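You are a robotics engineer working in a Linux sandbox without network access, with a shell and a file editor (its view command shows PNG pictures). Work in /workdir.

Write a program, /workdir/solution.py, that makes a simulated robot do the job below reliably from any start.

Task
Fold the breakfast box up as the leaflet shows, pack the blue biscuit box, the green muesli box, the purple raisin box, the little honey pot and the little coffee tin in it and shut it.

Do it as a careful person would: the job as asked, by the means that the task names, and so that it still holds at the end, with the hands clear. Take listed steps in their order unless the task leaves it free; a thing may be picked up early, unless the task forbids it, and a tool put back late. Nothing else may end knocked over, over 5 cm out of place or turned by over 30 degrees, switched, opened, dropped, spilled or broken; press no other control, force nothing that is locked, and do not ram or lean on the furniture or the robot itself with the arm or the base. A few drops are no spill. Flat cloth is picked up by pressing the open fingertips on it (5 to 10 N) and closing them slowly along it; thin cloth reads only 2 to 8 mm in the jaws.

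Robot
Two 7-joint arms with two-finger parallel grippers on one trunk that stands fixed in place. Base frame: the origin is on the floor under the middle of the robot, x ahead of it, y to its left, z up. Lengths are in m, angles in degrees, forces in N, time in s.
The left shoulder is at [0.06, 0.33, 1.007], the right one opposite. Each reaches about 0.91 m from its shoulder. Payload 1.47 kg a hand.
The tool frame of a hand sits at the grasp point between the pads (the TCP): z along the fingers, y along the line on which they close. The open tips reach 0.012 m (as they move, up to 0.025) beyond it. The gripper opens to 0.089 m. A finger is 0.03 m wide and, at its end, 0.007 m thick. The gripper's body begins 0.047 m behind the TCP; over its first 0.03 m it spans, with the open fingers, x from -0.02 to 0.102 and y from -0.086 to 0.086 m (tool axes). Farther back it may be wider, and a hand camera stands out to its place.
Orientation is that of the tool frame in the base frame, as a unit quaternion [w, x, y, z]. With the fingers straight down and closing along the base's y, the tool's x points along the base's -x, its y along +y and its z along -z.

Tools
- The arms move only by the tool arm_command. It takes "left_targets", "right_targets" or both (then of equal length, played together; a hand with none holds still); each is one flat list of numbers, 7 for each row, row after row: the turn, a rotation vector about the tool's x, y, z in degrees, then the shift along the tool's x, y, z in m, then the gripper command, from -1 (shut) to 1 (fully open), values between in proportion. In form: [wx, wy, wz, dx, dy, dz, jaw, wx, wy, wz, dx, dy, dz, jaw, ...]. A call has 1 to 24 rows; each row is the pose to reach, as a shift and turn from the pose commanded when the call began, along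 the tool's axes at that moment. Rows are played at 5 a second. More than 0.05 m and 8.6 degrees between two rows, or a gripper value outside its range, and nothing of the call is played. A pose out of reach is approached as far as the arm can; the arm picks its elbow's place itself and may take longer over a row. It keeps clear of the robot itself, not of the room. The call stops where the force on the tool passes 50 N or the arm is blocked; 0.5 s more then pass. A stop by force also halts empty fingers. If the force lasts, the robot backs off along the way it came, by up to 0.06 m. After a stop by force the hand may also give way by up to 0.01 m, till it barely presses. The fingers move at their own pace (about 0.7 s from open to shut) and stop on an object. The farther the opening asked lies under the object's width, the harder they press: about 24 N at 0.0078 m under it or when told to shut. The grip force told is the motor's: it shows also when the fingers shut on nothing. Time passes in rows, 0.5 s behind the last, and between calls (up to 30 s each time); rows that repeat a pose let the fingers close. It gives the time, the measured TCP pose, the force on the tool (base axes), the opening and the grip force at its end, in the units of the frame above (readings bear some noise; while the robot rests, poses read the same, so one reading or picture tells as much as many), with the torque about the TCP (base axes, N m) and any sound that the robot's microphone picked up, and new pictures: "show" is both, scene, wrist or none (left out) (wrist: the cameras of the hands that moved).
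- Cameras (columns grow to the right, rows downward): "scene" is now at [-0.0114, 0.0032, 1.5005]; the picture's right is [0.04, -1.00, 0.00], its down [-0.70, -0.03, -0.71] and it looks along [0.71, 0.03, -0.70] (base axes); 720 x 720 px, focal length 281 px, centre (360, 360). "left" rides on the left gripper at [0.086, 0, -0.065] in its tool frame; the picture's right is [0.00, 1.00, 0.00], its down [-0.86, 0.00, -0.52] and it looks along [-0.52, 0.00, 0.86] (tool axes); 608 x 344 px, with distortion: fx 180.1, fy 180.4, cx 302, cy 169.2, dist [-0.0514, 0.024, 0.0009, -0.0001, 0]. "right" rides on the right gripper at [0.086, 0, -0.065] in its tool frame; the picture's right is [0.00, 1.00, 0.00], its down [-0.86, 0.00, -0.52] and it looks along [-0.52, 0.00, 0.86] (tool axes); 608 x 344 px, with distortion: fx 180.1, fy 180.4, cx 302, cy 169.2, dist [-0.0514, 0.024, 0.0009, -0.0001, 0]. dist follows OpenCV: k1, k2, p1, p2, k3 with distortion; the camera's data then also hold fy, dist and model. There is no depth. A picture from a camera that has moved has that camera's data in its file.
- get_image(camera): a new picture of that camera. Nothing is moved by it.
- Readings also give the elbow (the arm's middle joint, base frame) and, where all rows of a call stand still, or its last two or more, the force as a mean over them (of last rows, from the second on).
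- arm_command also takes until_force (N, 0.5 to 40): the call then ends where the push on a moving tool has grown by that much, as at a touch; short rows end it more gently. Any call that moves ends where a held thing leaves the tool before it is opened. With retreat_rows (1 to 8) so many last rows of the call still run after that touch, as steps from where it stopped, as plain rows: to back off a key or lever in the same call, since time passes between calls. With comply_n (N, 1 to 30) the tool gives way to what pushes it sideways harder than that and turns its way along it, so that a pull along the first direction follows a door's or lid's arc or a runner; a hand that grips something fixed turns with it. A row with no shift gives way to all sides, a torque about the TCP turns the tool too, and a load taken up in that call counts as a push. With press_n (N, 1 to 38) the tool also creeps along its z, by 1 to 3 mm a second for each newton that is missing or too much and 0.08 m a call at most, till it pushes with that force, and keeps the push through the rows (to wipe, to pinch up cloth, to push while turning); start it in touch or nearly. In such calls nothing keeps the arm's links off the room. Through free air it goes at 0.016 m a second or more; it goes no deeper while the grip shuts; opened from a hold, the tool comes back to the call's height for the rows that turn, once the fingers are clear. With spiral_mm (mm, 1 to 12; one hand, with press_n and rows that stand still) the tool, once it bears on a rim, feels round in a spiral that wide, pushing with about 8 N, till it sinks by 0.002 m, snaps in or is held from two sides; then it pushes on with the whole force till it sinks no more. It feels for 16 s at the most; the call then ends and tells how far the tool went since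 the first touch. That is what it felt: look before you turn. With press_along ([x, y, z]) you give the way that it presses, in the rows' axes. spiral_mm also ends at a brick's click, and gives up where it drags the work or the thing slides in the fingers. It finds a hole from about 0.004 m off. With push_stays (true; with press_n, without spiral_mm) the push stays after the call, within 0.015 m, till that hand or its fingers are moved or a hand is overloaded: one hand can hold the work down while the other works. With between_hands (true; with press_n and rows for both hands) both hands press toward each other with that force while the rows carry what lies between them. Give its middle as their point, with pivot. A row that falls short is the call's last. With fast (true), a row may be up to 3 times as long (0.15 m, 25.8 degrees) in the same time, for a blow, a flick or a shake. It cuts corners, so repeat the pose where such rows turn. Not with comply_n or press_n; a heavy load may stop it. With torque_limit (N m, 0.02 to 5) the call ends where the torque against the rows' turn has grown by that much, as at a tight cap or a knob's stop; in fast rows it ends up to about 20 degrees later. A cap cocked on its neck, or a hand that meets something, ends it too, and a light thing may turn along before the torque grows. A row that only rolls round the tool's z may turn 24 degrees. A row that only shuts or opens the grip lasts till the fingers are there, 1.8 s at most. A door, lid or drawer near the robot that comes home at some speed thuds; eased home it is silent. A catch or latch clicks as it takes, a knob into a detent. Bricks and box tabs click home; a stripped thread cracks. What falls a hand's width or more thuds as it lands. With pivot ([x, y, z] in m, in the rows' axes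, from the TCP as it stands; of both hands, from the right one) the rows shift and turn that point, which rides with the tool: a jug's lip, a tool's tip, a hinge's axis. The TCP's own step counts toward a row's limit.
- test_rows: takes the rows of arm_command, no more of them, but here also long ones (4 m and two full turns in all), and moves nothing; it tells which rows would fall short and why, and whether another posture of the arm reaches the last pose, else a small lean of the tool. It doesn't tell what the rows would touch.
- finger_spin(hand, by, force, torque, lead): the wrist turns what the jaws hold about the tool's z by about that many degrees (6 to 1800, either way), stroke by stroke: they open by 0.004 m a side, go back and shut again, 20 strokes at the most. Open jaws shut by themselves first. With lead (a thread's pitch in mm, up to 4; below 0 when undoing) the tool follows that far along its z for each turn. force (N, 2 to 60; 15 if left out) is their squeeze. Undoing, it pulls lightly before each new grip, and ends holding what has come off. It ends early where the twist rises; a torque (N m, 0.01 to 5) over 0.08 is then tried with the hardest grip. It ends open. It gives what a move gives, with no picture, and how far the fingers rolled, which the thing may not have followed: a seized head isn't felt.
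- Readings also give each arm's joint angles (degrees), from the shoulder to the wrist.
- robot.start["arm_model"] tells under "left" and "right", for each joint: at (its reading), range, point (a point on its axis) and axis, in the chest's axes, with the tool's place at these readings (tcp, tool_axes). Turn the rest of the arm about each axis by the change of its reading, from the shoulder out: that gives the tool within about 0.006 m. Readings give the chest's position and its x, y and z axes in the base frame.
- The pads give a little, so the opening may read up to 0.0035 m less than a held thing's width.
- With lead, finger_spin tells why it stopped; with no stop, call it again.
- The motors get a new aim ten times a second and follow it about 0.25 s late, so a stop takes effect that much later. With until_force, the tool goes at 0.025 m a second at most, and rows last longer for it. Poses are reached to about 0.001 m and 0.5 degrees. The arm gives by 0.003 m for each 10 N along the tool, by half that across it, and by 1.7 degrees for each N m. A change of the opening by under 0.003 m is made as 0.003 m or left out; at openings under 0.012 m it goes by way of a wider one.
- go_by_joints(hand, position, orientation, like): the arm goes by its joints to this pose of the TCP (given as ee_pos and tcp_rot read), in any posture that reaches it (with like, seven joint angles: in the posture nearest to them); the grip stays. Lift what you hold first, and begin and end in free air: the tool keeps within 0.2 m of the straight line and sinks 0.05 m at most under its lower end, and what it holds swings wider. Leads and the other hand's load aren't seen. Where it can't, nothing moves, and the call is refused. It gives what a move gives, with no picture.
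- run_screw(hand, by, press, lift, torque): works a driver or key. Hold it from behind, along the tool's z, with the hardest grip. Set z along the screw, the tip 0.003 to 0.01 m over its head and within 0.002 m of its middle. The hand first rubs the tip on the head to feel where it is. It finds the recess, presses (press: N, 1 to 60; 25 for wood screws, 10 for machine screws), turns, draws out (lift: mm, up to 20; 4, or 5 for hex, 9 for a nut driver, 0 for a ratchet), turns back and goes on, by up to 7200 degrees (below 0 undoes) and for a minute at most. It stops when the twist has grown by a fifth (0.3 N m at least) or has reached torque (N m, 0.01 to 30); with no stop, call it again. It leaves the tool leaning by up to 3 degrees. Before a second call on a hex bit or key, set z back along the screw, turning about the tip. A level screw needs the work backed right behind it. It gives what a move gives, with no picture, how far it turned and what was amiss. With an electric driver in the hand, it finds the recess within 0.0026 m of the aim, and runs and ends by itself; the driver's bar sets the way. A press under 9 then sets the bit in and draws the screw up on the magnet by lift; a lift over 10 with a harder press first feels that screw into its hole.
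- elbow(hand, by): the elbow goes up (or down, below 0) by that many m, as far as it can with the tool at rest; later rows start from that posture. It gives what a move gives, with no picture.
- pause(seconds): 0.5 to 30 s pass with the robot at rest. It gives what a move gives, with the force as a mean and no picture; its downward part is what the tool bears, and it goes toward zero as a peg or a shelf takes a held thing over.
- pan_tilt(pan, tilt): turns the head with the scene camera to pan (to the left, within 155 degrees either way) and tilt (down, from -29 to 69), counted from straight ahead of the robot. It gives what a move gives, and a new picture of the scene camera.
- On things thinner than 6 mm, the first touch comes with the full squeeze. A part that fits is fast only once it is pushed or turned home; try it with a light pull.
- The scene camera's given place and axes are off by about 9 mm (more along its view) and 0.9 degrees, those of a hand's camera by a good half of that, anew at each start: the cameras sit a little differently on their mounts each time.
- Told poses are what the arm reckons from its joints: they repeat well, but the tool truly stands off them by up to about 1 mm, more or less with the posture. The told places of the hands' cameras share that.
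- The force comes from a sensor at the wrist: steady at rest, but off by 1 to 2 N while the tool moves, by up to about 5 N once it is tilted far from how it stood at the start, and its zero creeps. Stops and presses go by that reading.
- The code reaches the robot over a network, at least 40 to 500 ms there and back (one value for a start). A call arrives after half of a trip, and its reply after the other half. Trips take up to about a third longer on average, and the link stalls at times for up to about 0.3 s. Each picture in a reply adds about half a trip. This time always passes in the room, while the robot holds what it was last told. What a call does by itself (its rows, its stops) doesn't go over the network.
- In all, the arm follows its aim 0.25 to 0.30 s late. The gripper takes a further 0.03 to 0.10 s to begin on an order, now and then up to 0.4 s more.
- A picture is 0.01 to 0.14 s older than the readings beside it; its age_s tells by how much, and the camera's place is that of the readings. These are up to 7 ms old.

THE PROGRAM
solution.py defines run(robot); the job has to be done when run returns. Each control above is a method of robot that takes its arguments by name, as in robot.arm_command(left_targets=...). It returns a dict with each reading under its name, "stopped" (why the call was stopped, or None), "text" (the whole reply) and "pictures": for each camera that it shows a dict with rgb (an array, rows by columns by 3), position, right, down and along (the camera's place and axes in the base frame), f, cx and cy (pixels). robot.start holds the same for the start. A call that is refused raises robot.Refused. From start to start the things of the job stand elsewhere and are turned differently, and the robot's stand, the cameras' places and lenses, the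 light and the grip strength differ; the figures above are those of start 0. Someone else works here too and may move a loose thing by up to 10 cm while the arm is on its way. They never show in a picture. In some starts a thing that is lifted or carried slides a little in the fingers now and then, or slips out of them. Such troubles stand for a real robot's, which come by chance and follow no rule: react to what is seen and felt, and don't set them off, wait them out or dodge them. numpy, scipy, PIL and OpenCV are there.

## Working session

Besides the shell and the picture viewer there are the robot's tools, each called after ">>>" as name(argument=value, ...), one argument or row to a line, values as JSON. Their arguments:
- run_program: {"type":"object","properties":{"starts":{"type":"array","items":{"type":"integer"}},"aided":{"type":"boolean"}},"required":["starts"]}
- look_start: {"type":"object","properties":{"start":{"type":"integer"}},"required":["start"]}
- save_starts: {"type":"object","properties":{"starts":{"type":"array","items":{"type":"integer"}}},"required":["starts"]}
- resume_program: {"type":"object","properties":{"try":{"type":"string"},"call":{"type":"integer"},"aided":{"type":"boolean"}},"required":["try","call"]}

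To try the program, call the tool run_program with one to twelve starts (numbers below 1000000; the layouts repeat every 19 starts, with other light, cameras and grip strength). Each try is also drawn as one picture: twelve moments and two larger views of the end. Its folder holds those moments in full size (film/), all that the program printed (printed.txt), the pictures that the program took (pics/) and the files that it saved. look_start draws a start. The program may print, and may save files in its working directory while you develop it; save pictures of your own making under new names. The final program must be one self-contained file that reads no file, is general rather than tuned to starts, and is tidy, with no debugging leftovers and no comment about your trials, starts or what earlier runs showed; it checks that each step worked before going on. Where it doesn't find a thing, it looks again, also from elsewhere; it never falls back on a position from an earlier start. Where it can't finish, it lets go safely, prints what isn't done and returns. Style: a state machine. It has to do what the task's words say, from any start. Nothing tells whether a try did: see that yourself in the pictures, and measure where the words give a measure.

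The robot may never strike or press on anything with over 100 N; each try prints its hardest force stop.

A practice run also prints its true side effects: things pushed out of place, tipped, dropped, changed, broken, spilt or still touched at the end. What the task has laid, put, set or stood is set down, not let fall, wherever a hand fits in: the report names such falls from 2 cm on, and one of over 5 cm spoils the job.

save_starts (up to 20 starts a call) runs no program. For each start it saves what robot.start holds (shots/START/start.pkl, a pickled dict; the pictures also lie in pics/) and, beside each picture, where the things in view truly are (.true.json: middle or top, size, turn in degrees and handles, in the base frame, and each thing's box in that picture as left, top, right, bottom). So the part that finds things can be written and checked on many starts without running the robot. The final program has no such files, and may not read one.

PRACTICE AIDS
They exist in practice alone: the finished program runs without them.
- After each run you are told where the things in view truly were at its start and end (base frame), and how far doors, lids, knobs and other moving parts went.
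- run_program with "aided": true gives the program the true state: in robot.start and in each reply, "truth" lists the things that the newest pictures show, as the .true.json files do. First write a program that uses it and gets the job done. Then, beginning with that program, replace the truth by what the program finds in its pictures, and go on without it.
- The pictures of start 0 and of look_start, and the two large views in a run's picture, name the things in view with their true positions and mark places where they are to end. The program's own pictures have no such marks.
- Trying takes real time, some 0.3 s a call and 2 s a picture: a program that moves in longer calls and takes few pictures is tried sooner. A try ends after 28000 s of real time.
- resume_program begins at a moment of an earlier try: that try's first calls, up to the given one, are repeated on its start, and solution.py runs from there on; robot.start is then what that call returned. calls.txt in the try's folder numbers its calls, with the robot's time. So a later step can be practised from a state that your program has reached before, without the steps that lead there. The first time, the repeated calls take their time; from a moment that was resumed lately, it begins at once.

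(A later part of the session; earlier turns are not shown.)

View /workdir/v/mont0.png

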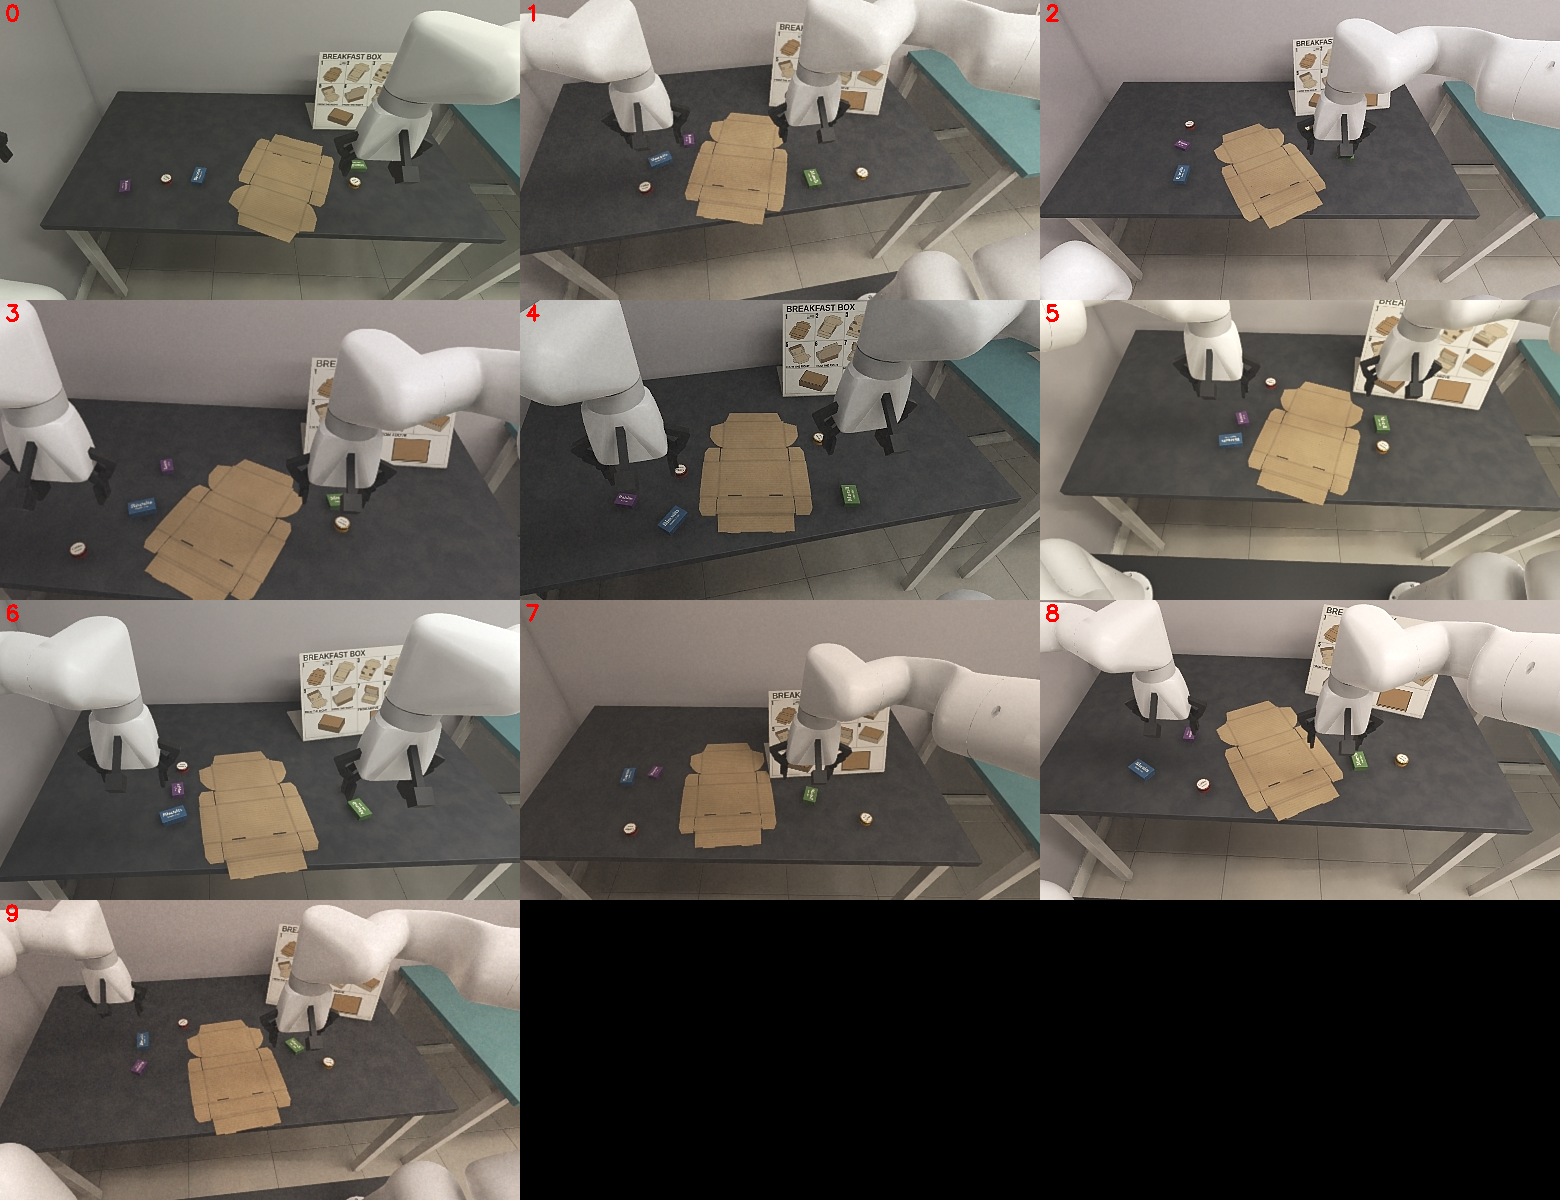

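View /workdir/v/mont1.png

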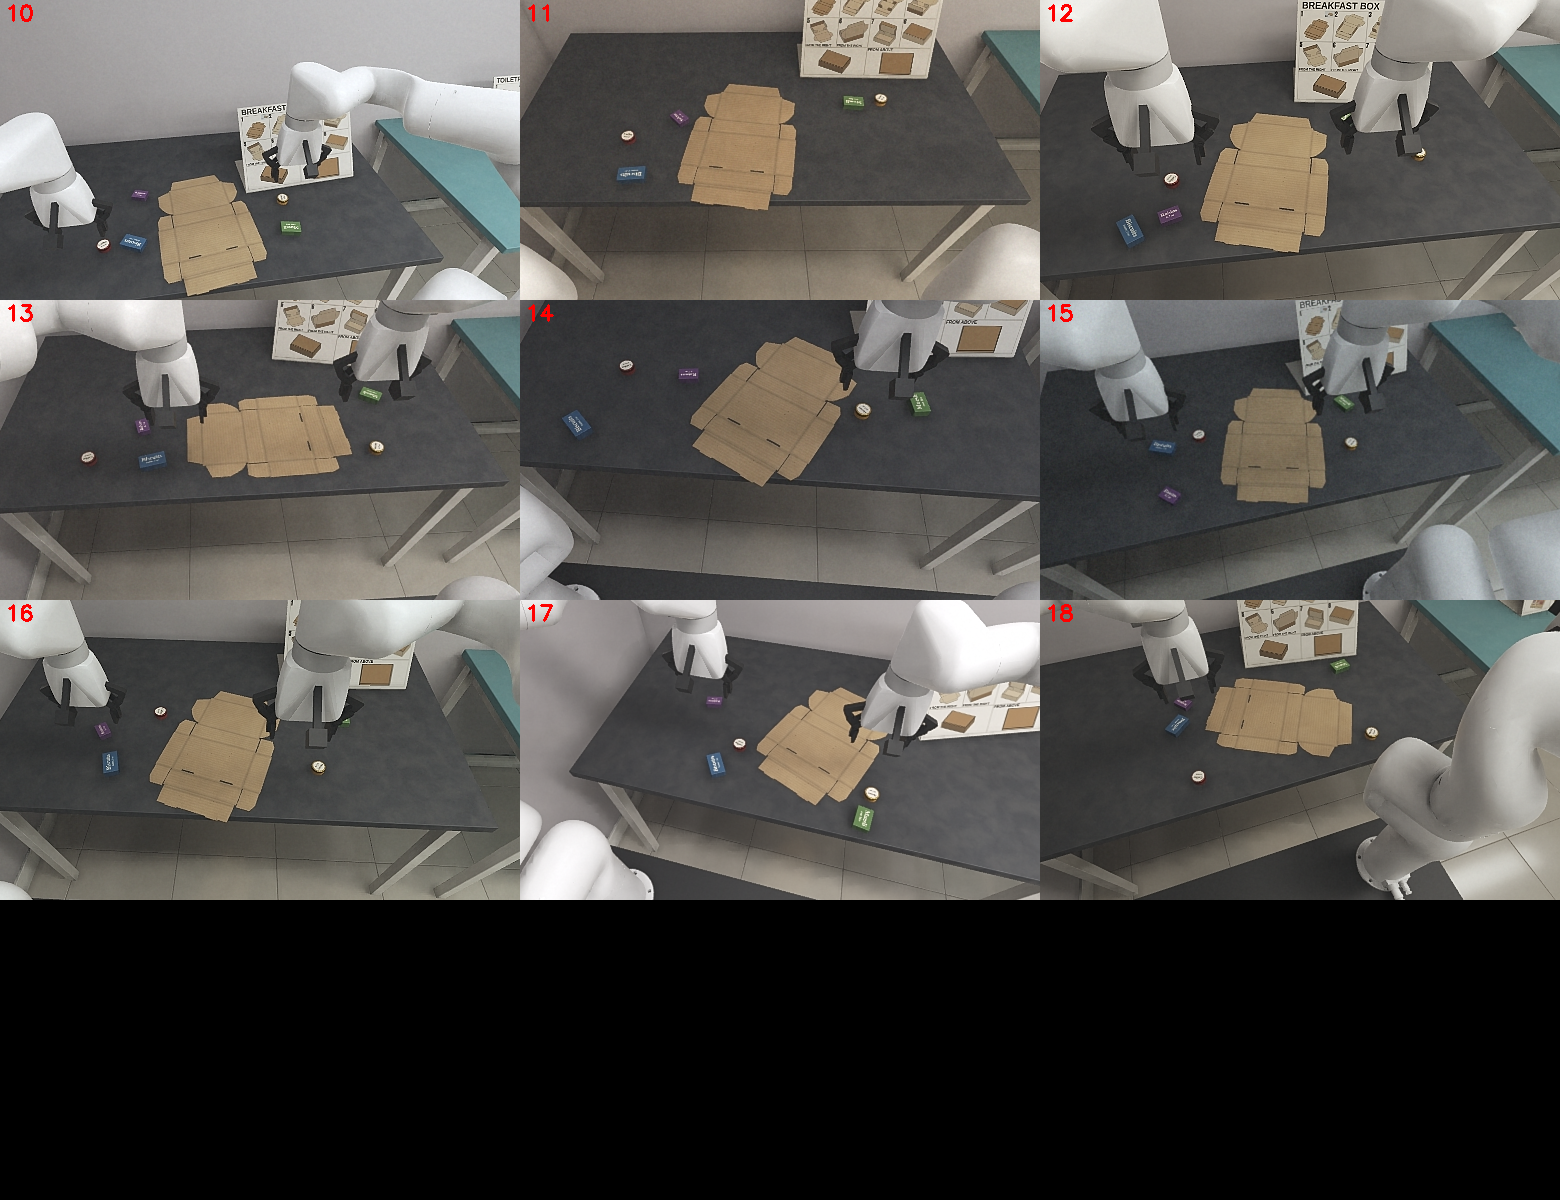

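```bash
cd /workdir; cat > dev/geo.py <<'E'
import json, numpy as np, collections, glob
acc=collections.defaultdict(list)
for s in range(19):
    for c in ('scene','left','right'):
        t=json.load(open(f'shots/{s}/pics/000_{c}.true.json'))['things']
        b=[x for x in t if x['name']=='breakfast box']
        for x in t:
            if 'leaflet' in x['name']: print(s,c,x)
        if not b: continue
        b=b[0]; a=np.radians(b['yaw']); R=np.array([[np.cos(a),-np.sin(a),0],[np.sin(a),np.cos(a),0],[0,0,1]])
        for x in t:
            if 'moves' in x:
                f=lambda p:R.T@(np.array(p)-[b['centre'][0],b['centre'][1],0.74])
                acc[x['name']].append(np.r_[f(x['centre']),f(x['pivot']),R.T@x['axis'],f(x['handles'][0]) if 'handles' in x else [0,0,0],x['shut_open'],x['now']])
            elif 'inside' in x['name']:
                acc[x['name']].append(np.r_[R.T@(np.array(x['top'])-[b['centre'][0],b['centre'][1],0.74]),x['size']])
np.set_printoptions(suppress=True,precision=4,linewidth=200)
for k,v in acc.items(): print(k[14:].ljust(16),len(v),np.mean(v,0))
E
python3 dev/geo.py; python3 -c "
import cv2
im=cv2.imread('shots/11/pics/000_scene.png')
cv2.imwrite('v/a.png',cv2.resize(im[150:300,390:590],None,fx=5,fy=5,interpolation=cv2.INTER_CUBIC))"
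```

```text
7 scene {'name': 'box leaflet', 'centre': [0.801, -0.265, 0.873], 'size': [0.42, 0.193, 0.265], 'yaw': -85.0, 'tilt': 0, 'foot_top_z': [0.74, 1.005], 'box': [374, 290, 500, 378]}
7 left {'name': 'box leaflet', 'centre': [0.801, -0.265, 0.873], 'size': [0.42, 0.193, 0.265], 'yaw': -85.0, 'tilt': 0, 'foot_top_z': [0.74, 1.005], 'box': [-571, 231, 121, 557]}
7 right {'name': 'box leaflet', 'centre': [0.801, -0.265, 0.873], 'size': [0.42, 0.193, 0.265], 'yaw': -85.0, 'tilt': 0, 'foot_top_z': [0.74, 1.005], 'box': [146, 207, 345, 367]}
inside           57 [-0.0001  0.0017  0.003   0.176   0.096 ]
left lid wing    12 [-0.1149  0.1817  0.001  -0.0966  0.1787  0.001   0.004   1.      0.     -0.1305  0.1935  0.001  90.      0.      0.    ]
left back ear    27 [-0.1264  0.0913  0.001  -0.1271  0.0631  0.001   0.999  -0.0022  0.     -0.1163  0.1126  0.001  90.      0.      0.    ]
lid flap         6 [ 0.0009  0.2601  0.001   0.0007  0.2395  0.001   0.9988 -0.0039  0.      0.0011  0.2736  0.001  90.      0.      0.    ]
lid              12 [ 0.0001  0.1785  0.001   0.0002  0.1165  0.001   0.9981 -0.0016  0.      0.      0.      0.     90.      0.      0.    ]
back wall        30 [-0.0002  0.0917  0.001  -0.0002  0.0666  0.001   0.9992  0.      0.      0.      0.      0.     90.      0.      0.    ]
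left side        42 [-0.1268 -0.      0.001  -0.1016  0.0002  0.001   0.0016  0.9988  0.      0.      0.      0.     90.      0.      0.    ]
right front ear  48 [ 0.1264 -0.0926  0.001   0.1273 -0.0631  0.001  -0.9991  0.0002  0.      0.1222 -0.1154  0.001  90.      0.      0.    ]
left front ear   45 [-0.1265 -0.0926  0.001  -0.1271 -0.0631  0.001  -0.9989 -0.0002  0.     -0.1166 -0.1153  0.001  90.      0.      0.    ]
right side       48 [ 0.1266 -0.      0.001   0.1013  0.      0.001  -0.0002 -0.9991  0.      0.      0.      0.     90.      0.      0.    ]
inner wall       48 [-0.0003 -0.1481  0.001  -0.0002 -0.1236  0.001  -0.9994  0.0011  0.     -0.0002 -0.1649  0.001  90.      0.      0.    ]
wall top         48 [-0.0001 -0.1203  0.001  -0.0002 -0.1167  0.001  -0.9994  0.0011  0.      0.      0.      0.     90.      0.      0.    ]
front wall       51 [ 0.0001 -0.0918  0.001  -0.0001 -0.0666  0.001  -0.9992  0.0005  0.      0.      0.      0.     90.      0.      0.    ]
right back ear   39 [ 0.1264  0.0912  0.001   0.1273  0.0632  0.001   0.9994 -0.0002  0.      0.1222  0.1128  0.001  90.      0.      0.    ]
right lid wing   12 [ 0.115   0.1817  0.001   0.0964  0.1789  0.001   0.0021 -0.9986  0.      0.1305  0.1935  0.001  90.      0.      0.    ]
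```

View /workdir/v/a.png

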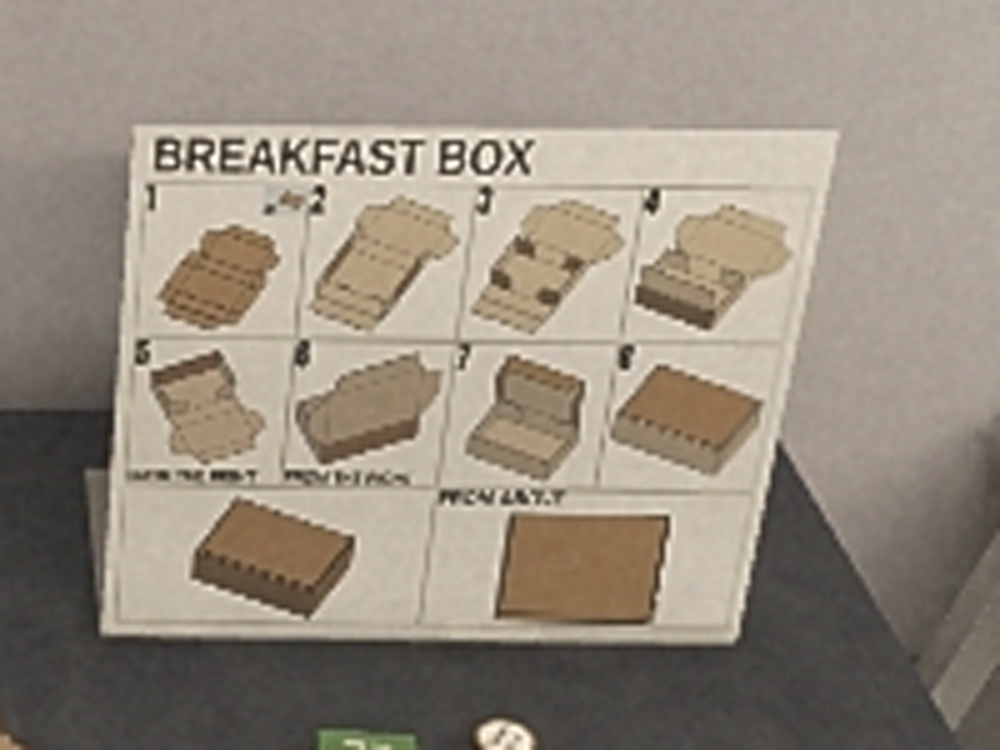

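```bash
cd /workdir; cat > dev/base0.py <<'E'
import numpy as np, cv2, pickle
from scipy.spatial.transform import Rotation as Rot, Slerp
def q2R(q): return Rot.from_quat([q[1],q[2],q[3],q[0]]).as_matrix()
def R2q(R):
    x,y,z,w=Rot.from_matrix(R).as_quat(); return [w,x,y,z]
def unit(v): v=np.asarray(v,float); return v/np.linalg.norm(v)
def frame(z,x):
    z=unit(z); x=np.asarray(x,float); x=unit(x-z*(x@z)); return np.c_[x,np.cross(z,x),z]
class Bot:
    def __init__(s,robot):
        s.r=robot; s.last=robot.start; s.cmd={}; s.jaw={}
        for h in ('left','right'):
            s.cmd[h]=s.meas(h); s.jaw[h]=float(np.clip(s.last[h+'_grip_width']/0.0445-1,-1,1))
    def meas(s,h): return np.array(s.last[h+'_ee_pos']),q2R(s.last[h+'_tcp_rot'])
    def go(s,h,p,R,jaw=None,step=0.04,ang=8,show='none',**kw):
        p0,R0=s.cmd[h]; p=np.array(p,float)
        if jaw is not None: s.jaw[h]=jaw
        rv=Rot.from_matrix(R0.T@R).as_rotvec()
        n=int(max(1,np.ceil(np.linalg.norm(p-p0)/step),np.ceil(np.degrees(np.linalg.norm(rv))/ang)))
        P=[(p0+(p-p0)*(i+1)/n,R0@Rot.from_rotvec(rv*(i+1)/n).as_matrix()) for i in range(n)]
        for k in range(0,n,24):
            p0,R0=s.cmd[h]; rows=[]
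            for pp,RR in P[k:k+24]:
                rows+=list(np.degrees(Rot.from_matrix(R0.T@RR).as_rotvec()))+list(R0.T@(pp-p0))+[s.jaw[h]]
            s.last=s.r.arm_command(**{h+'_targets':[float(x) for x in rows]},show=show if k+24>=n else 'none',**kw)
            s.cmd[h]=P[k:k+24][-1]
            if s.last['stopped']:
                s.cmd[h]=s.meas(h); break
        print(h,'->',np.round(p,4),'\n',s.last['text'])
        return s.last
E
cat dev/base0.py - > solution.py <<'E'
def run(robot):
    import os; print(os.getcwd(), os.path.exists('/workdir/dev'), dir(robot))
    b=Bot(robot)
    print(robot.start.get('truth'))
    D=frame([0,0,-1],[-1,0,0])
    # camera-down orientation: camera looks straight down
    a=np.arcsin(0.5165)
    Rd=frame([-np.sin(a),0,-np.cos(a)],[-1,0,0])
    b.go('right',[0.55,-0.3,1.0],D)
    Rl=frame([0.7,0,-0.7],[0,0,-1]) 
    Rl=frame([0.7,0,-0.7],[-1,0,0]) 
    b.go('right',[0.70,-0.36,0.92],Rl,show='both')
    b.go('right',[0.78,-0.28,0.93],Rl,show='wrist')
    b.go('right',[0.78,-0.46,0.93],Rl,show='wrist')
    b.go('right',[0.45,-0.3,1.0],D)
    b.go('right',[0.55,0.03,0.92],Rd,show='wrist')
    b.go('right',[0.50,0.02,0.83],Rd,show='wrist')
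    b.go('right',[0.68,0.0,0.83],Rd,show='wrist')
    b.go('right',[0.45,-0.3,1.0],D)
    r=robot.test_rows(right_targets=[0,0,0,0,0,0.1,1, 0,0,0,-0.9,0,0.1,1]); print(r)
    r=robot.pause(seconds=1); print(r)
E
```

```text
(no output)
```

>>> run_program(
  starts=[11],
  aided=true,
)

```text
start 11: the program ran to its end; ended at 26 s after 11 calls; force stops 0; side effects: none; picture: runs/002_start11/film.png
truly, at the start (base frame, m): breakfast box middle [0.586, 0.031, 0.741], turned -98.0 degrees; blue biscuit box middle [0.504, 0.311, 0.75], turned 95.0 degrees; breakfast box inside top [0.588, 0.031, 0.743], turned -98.0 degrees; green muesli box middle [0.773, -0.315, 0.75], turned 84.0 degrees; purple raisin box middle [0.711, 0.213, 0.749], turned 43.0 degrees; little honey pot middle [0.785, -0.402, 0.75], turned -39.0 degrees; little coffee tin middle [0.635, 0.349, 0.75], turned -98.0 degrees
truly, at the end (base frame, m): breakfast box middle [0.586, 0.031, 0.741], turned -98.0 degrees; blue biscuit box middle [0.504, 0.311, 0.75], turned 95.0 degrees; breakfast box inside top [0.588, 0.031, 0.743], turned -98.0 degrees; green muesli box middle [0.773, -0.315, 0.75], turned 84.0 degrees; purple raisin box middle [0.711, 0.213, 0.749], turned 43.0 degrees; little honey pot middle [0.785, -0.402, 0.75], turned -39.0 degrees; little coffee tin middle [0.635, 0.349, 0.75], turned -98.0 degrees; breakfast box right front ear middle [0.477, -0.081, 0.741], turned to -0.0 degrees (shut 90.0, open 0.0); breakfast box right side middle [0.569, -0.094, 0.741], turned to 0.0 degrees (shut 90.0, open 0.0)
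truly, parts that move: breakfast box right side turns from 90 (shut) to 0 (open) degrees: 0 at the start, 0 to 0 on the way, 0 at the end; breakfast box right back ear turns from 90 (shut) to 0 (open) degrees: 0 at the start, 0 to 0 on the way, 0 at the end; breakfast box right front ear turns from 90 (shut) to 0 (open) degrees: -0 at the start, -0 to -0 on the way, -0 at the end; breakfast box right lid wing turns from 90 (shut) to 0 (open) degrees: 0 at the start, 0 to 0 on the way, 0 at the end; breakfast box back wall turns from 90 (shut) to 0 (open) degrees: -0 at the start, -0 to -0 on the way, -0 at the end; breakfast box front wall turns from 90 (shut) to 0 (open) degrees: -0 at the start, -0 to -0 on the way, -0 at the end; breakfast box wall top turns from 90 (shut) to 0 (open) degrees: -0 at the start, -0 to -0 on the way, -0 at the end; breakfast box lid turns from 90 (shut) to 0 (open) degrees: -0 at the start, -0 to -0 on the way, -0 at the end
.3, 112.6, 111.1]\nright_elbow: [0.1199, -0.04, 1.0411]\nchest position: [0.0001, -0.0, 1.0071]\nchest axes: [[1.0, 0.0, 0.0], [0.0, 1.0, 0.0], [0.0, 0.0, 1.0]]\nhead pan, tilt: [1.3, 51.6]', 'clock': 26.1, 'left_ee_pos': [0.3393, 0.6168, 1.0576], 'left_tcp_rot': [0.0, 0.0, 1.0, 0.0], 'left_contact_force': [-0.2, 0.2, 0.0], 'left_mean force': [-0.09, 0.2, -0.02], 'left_ft_torque': [-0.02, -0.02, 0.0], 'left_grip_width': 0.0888, 'left_grip_force': 0.0, 'left_joint angles': [-54.6, -15.5, 7.7, 117.9, 2.1, 77.5, 132.4], 'left_elbow': [0.0491, 0.3032, 1.3029], 'right_ee_pos': [0.3243, -0.3656, 0.9929], 'right_tcp_rot': [0.061, -0.005, 0.998, -0.002], 'right_contact_force': [-0.1, 0.1, 0.0], 'right_mean force': [-0.04, 0.15, -0.08], 'right_ft_torque': [-0.01, -0.03, 0.0], 'right_grip_width': 0.0888, 'right_grip_force': 0.1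, 'right_joint angles': [85.1, 91.1, -138.4, 146.7, 54.3, 112.6, 111.1], 'right_elbow': [0.1199, -0.04, 1.0411], 'chest position': [0.0001, -0.0, 1.0071], 'chest axes': [[1.0, 0.0, 0.0], [0.0, 1.0, 0.0], [0.0, 0.0, 1.0]], 'head pan, tilt': [1.3, 51.6], 'truth': [{'name': 'breakfast box', 'centre': [0.586, 0.031, 0.741], 'size': [0.203, 0.133, 0.003], 'yaw': -98.0, 'tilt': 0, 'foot_top_z': [0.74, 0.743]}, {'name': 'blue biscuit box', 'centre': [0.504, 0.311, 0.75], 'size': [0.07, 0.04, 0.02], 'yaw': 95.0, 'tilt': 0, 'foot_top_z': [0.74, 0.76]}, {'name': 'breakfast box inside', 'top': [0.588, 0.031, 0.743], 'size': [0.176, 0.096], 'yaw': -98.0}, {'name': 'green muesli box', 'centre': [0.773, -0.315, 0.75], 'size': [0.06, 0.04, 0.02], 'yaw': 84.0, 'tilt': 0, 'foot_top_z': [0.74, 0.76]}, {'name': 'purple raisin box', 'centre': [0.711, 0.213, 0.749], 'size': [0.05, 0.035, 0.018], 'yaw': 43.0, 'tilt': 0, 'foot_top_z': [0.74, 0.758]}, {'name': 'little honey pot', 'centre': [0.785, -0.402, 0.75], 'size': [0.036, 0.036, 0.02], 'yaw': -39.0, 'tilt': 0, 'foot_top_z': [0.74, 0.76]}, {'name': 'little coffee tin', 'centre': [0.635, 0.349, 0.75], 'size': [0.038, 0.038, 0.02], 'yaw': -98.0, 'tilt': 0, 'foot_top_z': [0.74, 0.76]}, {'name': 'breakfast box right front ear', 'centre': [0.477, -0.081, 0.741], 'handles': [[0.455, -0.074, 0.741]], 'moves': 'turns', 'axis': [0.14, 0.99, 0.0], 'pivot': [0.506, -0.086, 0.741], 'now': -0.0, 'shut_open': [90.0, 0.0]}, {'name': 'breakfast box right side', 'centre': [0.569, -0.094, 0.741], 'moves': 'turns', 'axis': [-0.99, 0.14, 0.0], 'pivot': [0.572, -0.069, 0.741], 'now': 0.0, 'shut_open': [90.0, 0.0]}], 'pictures': {}}
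```

```bash
cd /workdir; ls -R runs/002_start11; cat runs/002_start11/calls.txt; cut -c1-600 runs/002_start11/printed.txt | grep -v -e '^left' -e '^chest' -e '^head' | head -150
```

```text
runs/002_start11:
calls.txt
film
film.png
pics
printed.txt
solution.py

runs/002_start11/film:
00_0s.png
01_5s.png
02_5s.png
03_8s.png
04_8s.png
05_15s.png
06_15s.png
07_21s.png
08_21s.png
09_26s.png
10_26s.png
11_26s.png

runs/002_start11/pics:
000_left.json
000_left.png
000_right.json
000_right.png
000_scene.json
000_scene.png
003_right.json
003_right.png
003_scene.json
003_scene.png
004_right.json
004_right.png
005_right.json
005_right.png
008_right.json
008_right.png
009_right.json
009_right.png
010_right.json
010_right.png
1 5.1 s arm_command
2 8.0 s arm_command
3 9.6 s arm_command
4 11.7 s arm_command
5 14.7 s arm_command
6 17.5 s arm_command
7 19.0 s arm_command
8 20.7 s arm_command
9 24.0 s arm_command
10 24.3 s test_rows
11 26.1 s pause
/workdir/runs/002_start11 True ['Refused', '__class__', '__delattr__', '__dict__', '__dir__', '__doc__', '__eq__', '__firstlineno__', '__format__', '__ge__', '__getattr__', '__getattribute__', '__getstate__', '__gt__', '__hash__', '__init__', '__init_subclass__', '__le__', '__lt__', '__module__', '__ne__', '__new__', '__reduce__', '__reduce_ex__', '__repr__', '__setattr__', '__sizeof__', '__static_attributes__', '__str__', '__subclasshook__', '__weakref__', '_answer', '_n', 'start']
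[{'name': 'breakfast box', 'centre': [0.586, 0.031, 0.741], 'size': [0.203, 0.133, 0.003], 'yaw': -98.0, 'tilt': 0, 'foot_top_z': [0.74, 0.743]}, {'name': 'blue biscuit box', 'centre': [0.504, 0.311, 0.75], 'size': [0.07, 0.04, 0.02], 'yaw': 95.0, 'tilt': 0, 'foot_top_z': [0.74, 0.76]}, {'name': 'breakfast box inside', 'top': [0.588, 0.031, 0.743], 'size': [0.176, 0.096], 'yaw': -98.0}, {'name': 'green muesli box', 'centre': [0.773, -0.315, 0.75], 'size': [0.06, 0.04, 0.02], 'yaw': 84.0, 'tilt': 0, 'foot_top_z': [0.74, 0.76]}, {'name': 'purple raisin box', 'centre': [0.711, 0.213, 0.749], 'siz
right -> [ 0.55 -0.3   1.  ] 
 clock: 5.1
right_ee_pos: [0.5499, -0.3013, 0.9996]
right_tcp_rot: [0.0, 0.0, 1.0, 0.0]
right_contact_force: [0.2, -0.1, 0.0]
right_ft_torque: [0.03, 0.01, 0.01]
right_grip_width: 0.0888
right_grip_force: 0.1
right_joint angles: [76.0, 50.6, -101.1, 104.4, 49.4, 89.2, 147.9]
right_elbow: [0.163, -0.1291, 1.2009]
right joints allow a turn about the tool's z of: [30.0, -350.0]
right -> [ 0.7  -0.36  0.92] 
 clock: 8.0
right_ee_pos: [0.6998, -0.3603, 0.9198]
right_tcp_rot: [0.383, 0.001, 0.924, -0.003]
right_contact_force: [0.3, -0.5, -0.2]
right_ft_torque: [0.08, -0.02, 0.04]
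right_grip_width: 0.0888
right_grip_force: 0.1
right_joint angles: [66.2, 56.9, -80.9, 115.0, 106.2, 41.2, 112.4]
right_elbow: [0.208, -0.1222, 1.1599]
right joints allow a turn about the tool's z of: [60.0, -310.0]
right -> [ 0.78 -0.28  0.93] 
 clock: 9.6
right_ee_pos: [0.7795, -0.2803, 0.9298]
right_tcp_rot: [0.382, 0.001, 0.924, -0.002]
right_contact_force: [0.5, -0.3, -0.6]
right_ft_torque: [0.04, -0.06, 0.0]
right_grip_width: 0.0888
right_grip_force: 0.1
right_joint angles: [60.5, 65.0, -77.1, 95.5, 98.0, 39.5, 132.5]
right_elbow: [0.2379, -0.1202, 1.1201]
right joints allow a turn about the tool's z of: [40.0, -320.0]
right -> [ 0.78 -0.46  0.93] 
 clock: 11.7
right_ee_pos: [0.78, -0.4607, 0.9298]
right_tcp_rot: [0.383, 0.0, 0.924, 0.0]
right_contact_force: [0.2, -0.4, -0.6]
right_ft_torque: [0.04, -0.06, 0.03]
right_grip_width: 0.0888
right_grip_force: 0.1
right_joint angles: [40.4, 62.4, -75.5, 92.9, 104.0, 49.1, 114.1]
right_elbow: [0.2952, -0.196, 1.131]
right joints allow a turn about the tool's z of: [60.0, -310.0]
right -> [ 0.45 -0.3   1.  ] 
 clock: 14.7
right_ee_pos: [0.45, -0.2997, 0.9995]
right_tcp_rot: [0.003, 0.001, 1.0, -0.002]
right_contact_force: [-0.1, 0.0, 0.1]
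right_ft_torque: [0.0, 0.0, -0.01]
right_grip_width: 0.0888
right_grip_force: 0.1
right_joint angles: [95.1, 58.9, -118.2, 124.2, 49.1, 92.2, 142.0]
right_elbow: [0.0849, -0.089, 1.18]
right joints allow a turn about the tool's z of: [50.0, -350.0]
right -> [0.55 0.03 0.92] 
 clock: 17.5
right_ee_pos: [0.5264, -0.0435, 0.9365]
right_tcp_rot: [-0.208, -0.004, 0.978, -0.002]
right_contact_force: [-0.1, 0.1, 0.0]
right_ft_torque: [-0.03, 0.0, 0.02]
right_grip_width: 0.0888
right_grip_force: 0.0
right_joint angles: [63.2, 80.6, -108.4, 64.5, 87.0, 134.5, 175.4]
right_elbow: [0.2342, -0.0971, 1.071]
right hand out of reach, approached as far as the arm can: row 8 (row 8: joint 7 at its end (1 is at the shoulder); short by 0.04 m and 4.0 degrees)
right joints allow a turn about the tool's z of: [0.0, -350.0]
right -> [0.5  0.02 0.83] 
 clock: 19.0
right_ee_pos: [0.4871, -0.0544, 0.8417]
right_tcp_rot: [-0.207, -0.004, 0.978, -0.002]
right_contact_force: [0.0, 0.2, -0.4]
right_ft_torque: [-0.04, 0.03, 0.02]
right_grip_width: 0.0888
right_grip_force: 0.0
right_joint angles: [76.1, 92.3, -105.8, 86.6, 88.0, 129.0, 167.3]
right_elbow: [0.1801, -0.057, 1.01]
right joints allow a turn about the tool's z of: [0.0, -340.0]
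right -> [0.68 0.   0.83] 
 clock: 20.7
right_ee_pos: [0.5704, -0.0632, 0.8518]
right_tcp_rot: [-0.207, -0.004, 0.978, -0.002]
right_contact_force: [-0.4, 0.4, 0.0]
right_ft_torque: [-0.06, -0.05, 0.04]
right_grip_width: 0.0888
right_grip_force: 0.0
right_joint angles: [57.2, 85.2, -100.5, 60.3, 89.0, 125.4, 175.3]
right_elbow: [0.261, -0.1131, 1.0412]
right hand out of reach, approached as far as the arm can: row 3 (row 3: joint 7 at its end (1 is at the shoulder); short by 0.025 m and 0.0 degrees)
right joints allow a turn about the tool's z of: [0.0, -350.0]
right -> [ 0.45 -0.3   1.  ] 
 clock: 24.0
right_ee_pos: [0.3242, -0.3656, 0.9929]
right_tcp_rot: [0.061, -0.005, 0.998, -0.002]
right_contact_force: [0.0, 0.4, -0.1]
right_ft_torque: [-0.04, -0.02, -0.01]
right_grip_width: 0.0888
right_grip_force: 0.0
right_joint angles: [85.1, 91.0, -138.4, 146.8, 54.3, 112.6, 111.1]
right_elbow: [0.1199, -0.04, 1.0411]
right joints allow a turn about the tool's z of: [90.0, -340.0]
{'stopped': None, 'text': 'right hand would fall short: row 2 (row 2: the arm is stretched; short by 0.446 m and 0.0 degrees; no clear posture reaches the last pose from here)', 'right hand would fall short': 'row 2 (row 2: the arm is stretched; short by 0.446 m and 0.0 degrees; no clear posture reaches the last pose from here)', 'truth': [{'name': 'breakfast box', 'centre': [0.586, 0.031, 0.741], 'size': [0.203, 0.133, 0.003], 'yaw': -98.0, 'tilt': 0, 'foot_top_z': [0.74, 0.743]}, {'name': 'blue biscuit box', 'centre': [0.504, 0.311, 0.75], 'size': [0.07, 0.04, 0.02], 'yaw': 95.0, 'tilt': 0, 
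{'stopped': None, 'text': 'clock: 26.1\nleft_ee_pos: [0.3393, 0.6168, 1.0576]\nleft_tcp_rot: [0.0, 0.0, 1.0, 0.0]\nleft_contact_force: [-0.2, 0.2, 0.0]\nleft_mean force: [-0.09, 0.2, -0.02]\nleft_ft_torque: [-0.02, -0.02, 0.0]\nleft_grip_width: 0.0888\nleft_grip_force: 0.0\nleft_joint angles: [-54.6, -15.5, 7.7, 117.9, 2.1, 77.5, 132.4]\nleft_elbow: [0.0491, 0.3032, 1.3029]\nright_ee_pos: [0.3243, -0.3656, 0.9929]\nright_tcp_rot: [0.061, -0.005, 0.998, -0.002]\nright_contact_force: [-0.1, 0.1, 0.0]\nright_mean force: [-0.04, 0.15, -0.08]\nright_ft_torque: [-0.01, -0.03, 0.0]\nright_grip_width:
```

View /workdir/runs/002_start11/film.png

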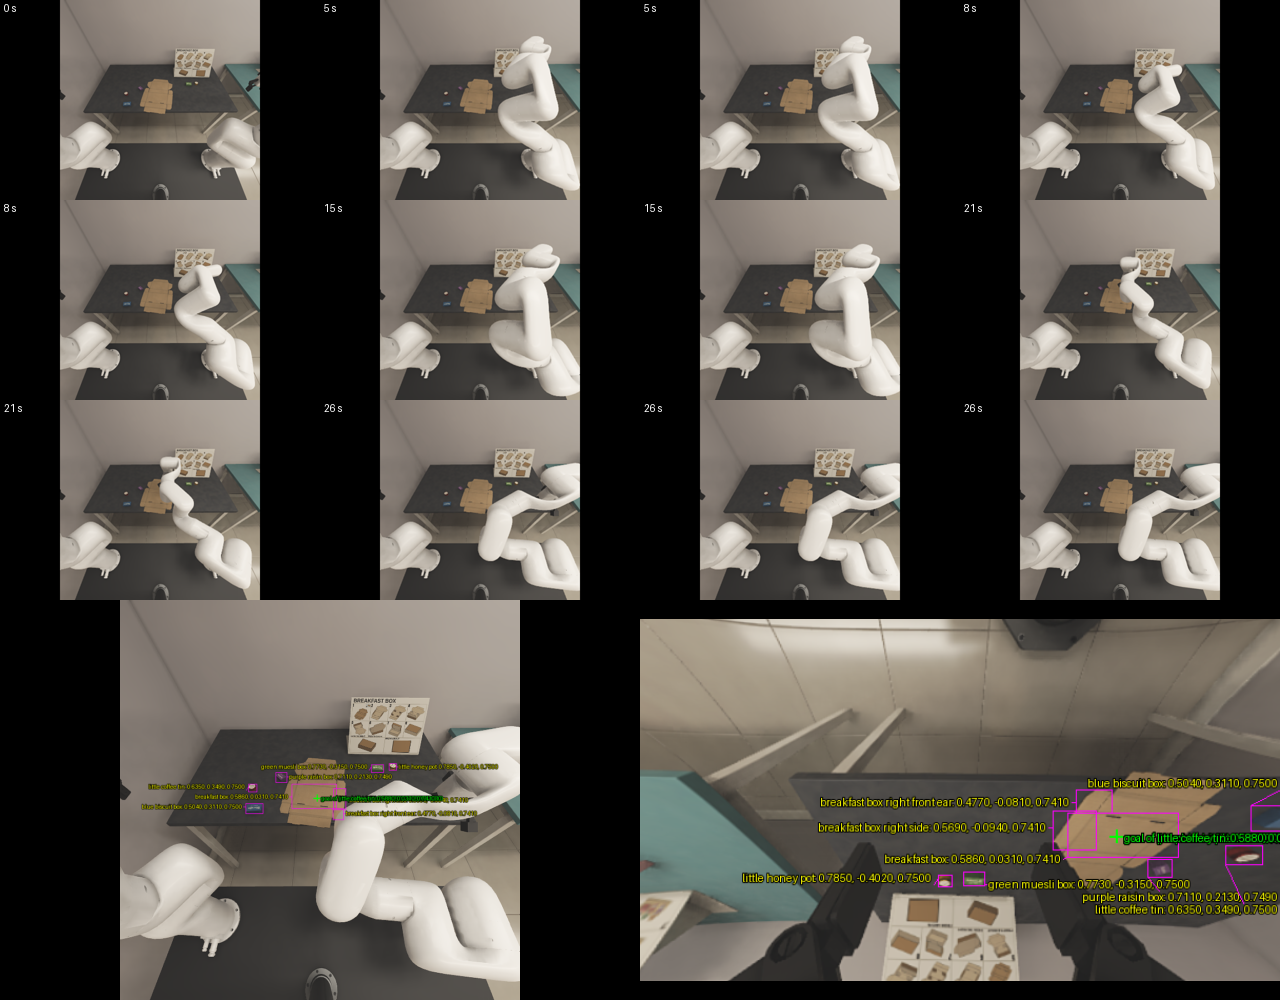

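```bash
cd /workdir; python3 -c "
import cv2, numpy as np
p='runs/002_start11/pics/'
f=lambda n,k=2:cv2.resize(cv2.rotate(cv2.imread(p+n+'_right.png'),cv2.ROTATE_180),None,fx=k,fy=k,interpolation=cv2.INTER_CUBIC)
cv2.imwrite('v/a.png',np.vstack([f('004',2.5),f('005',2.5)]))
cv2.imwrite('v/b.png',np.vstack([f('009'),f('010')]))"
```

```text
(no output)
```

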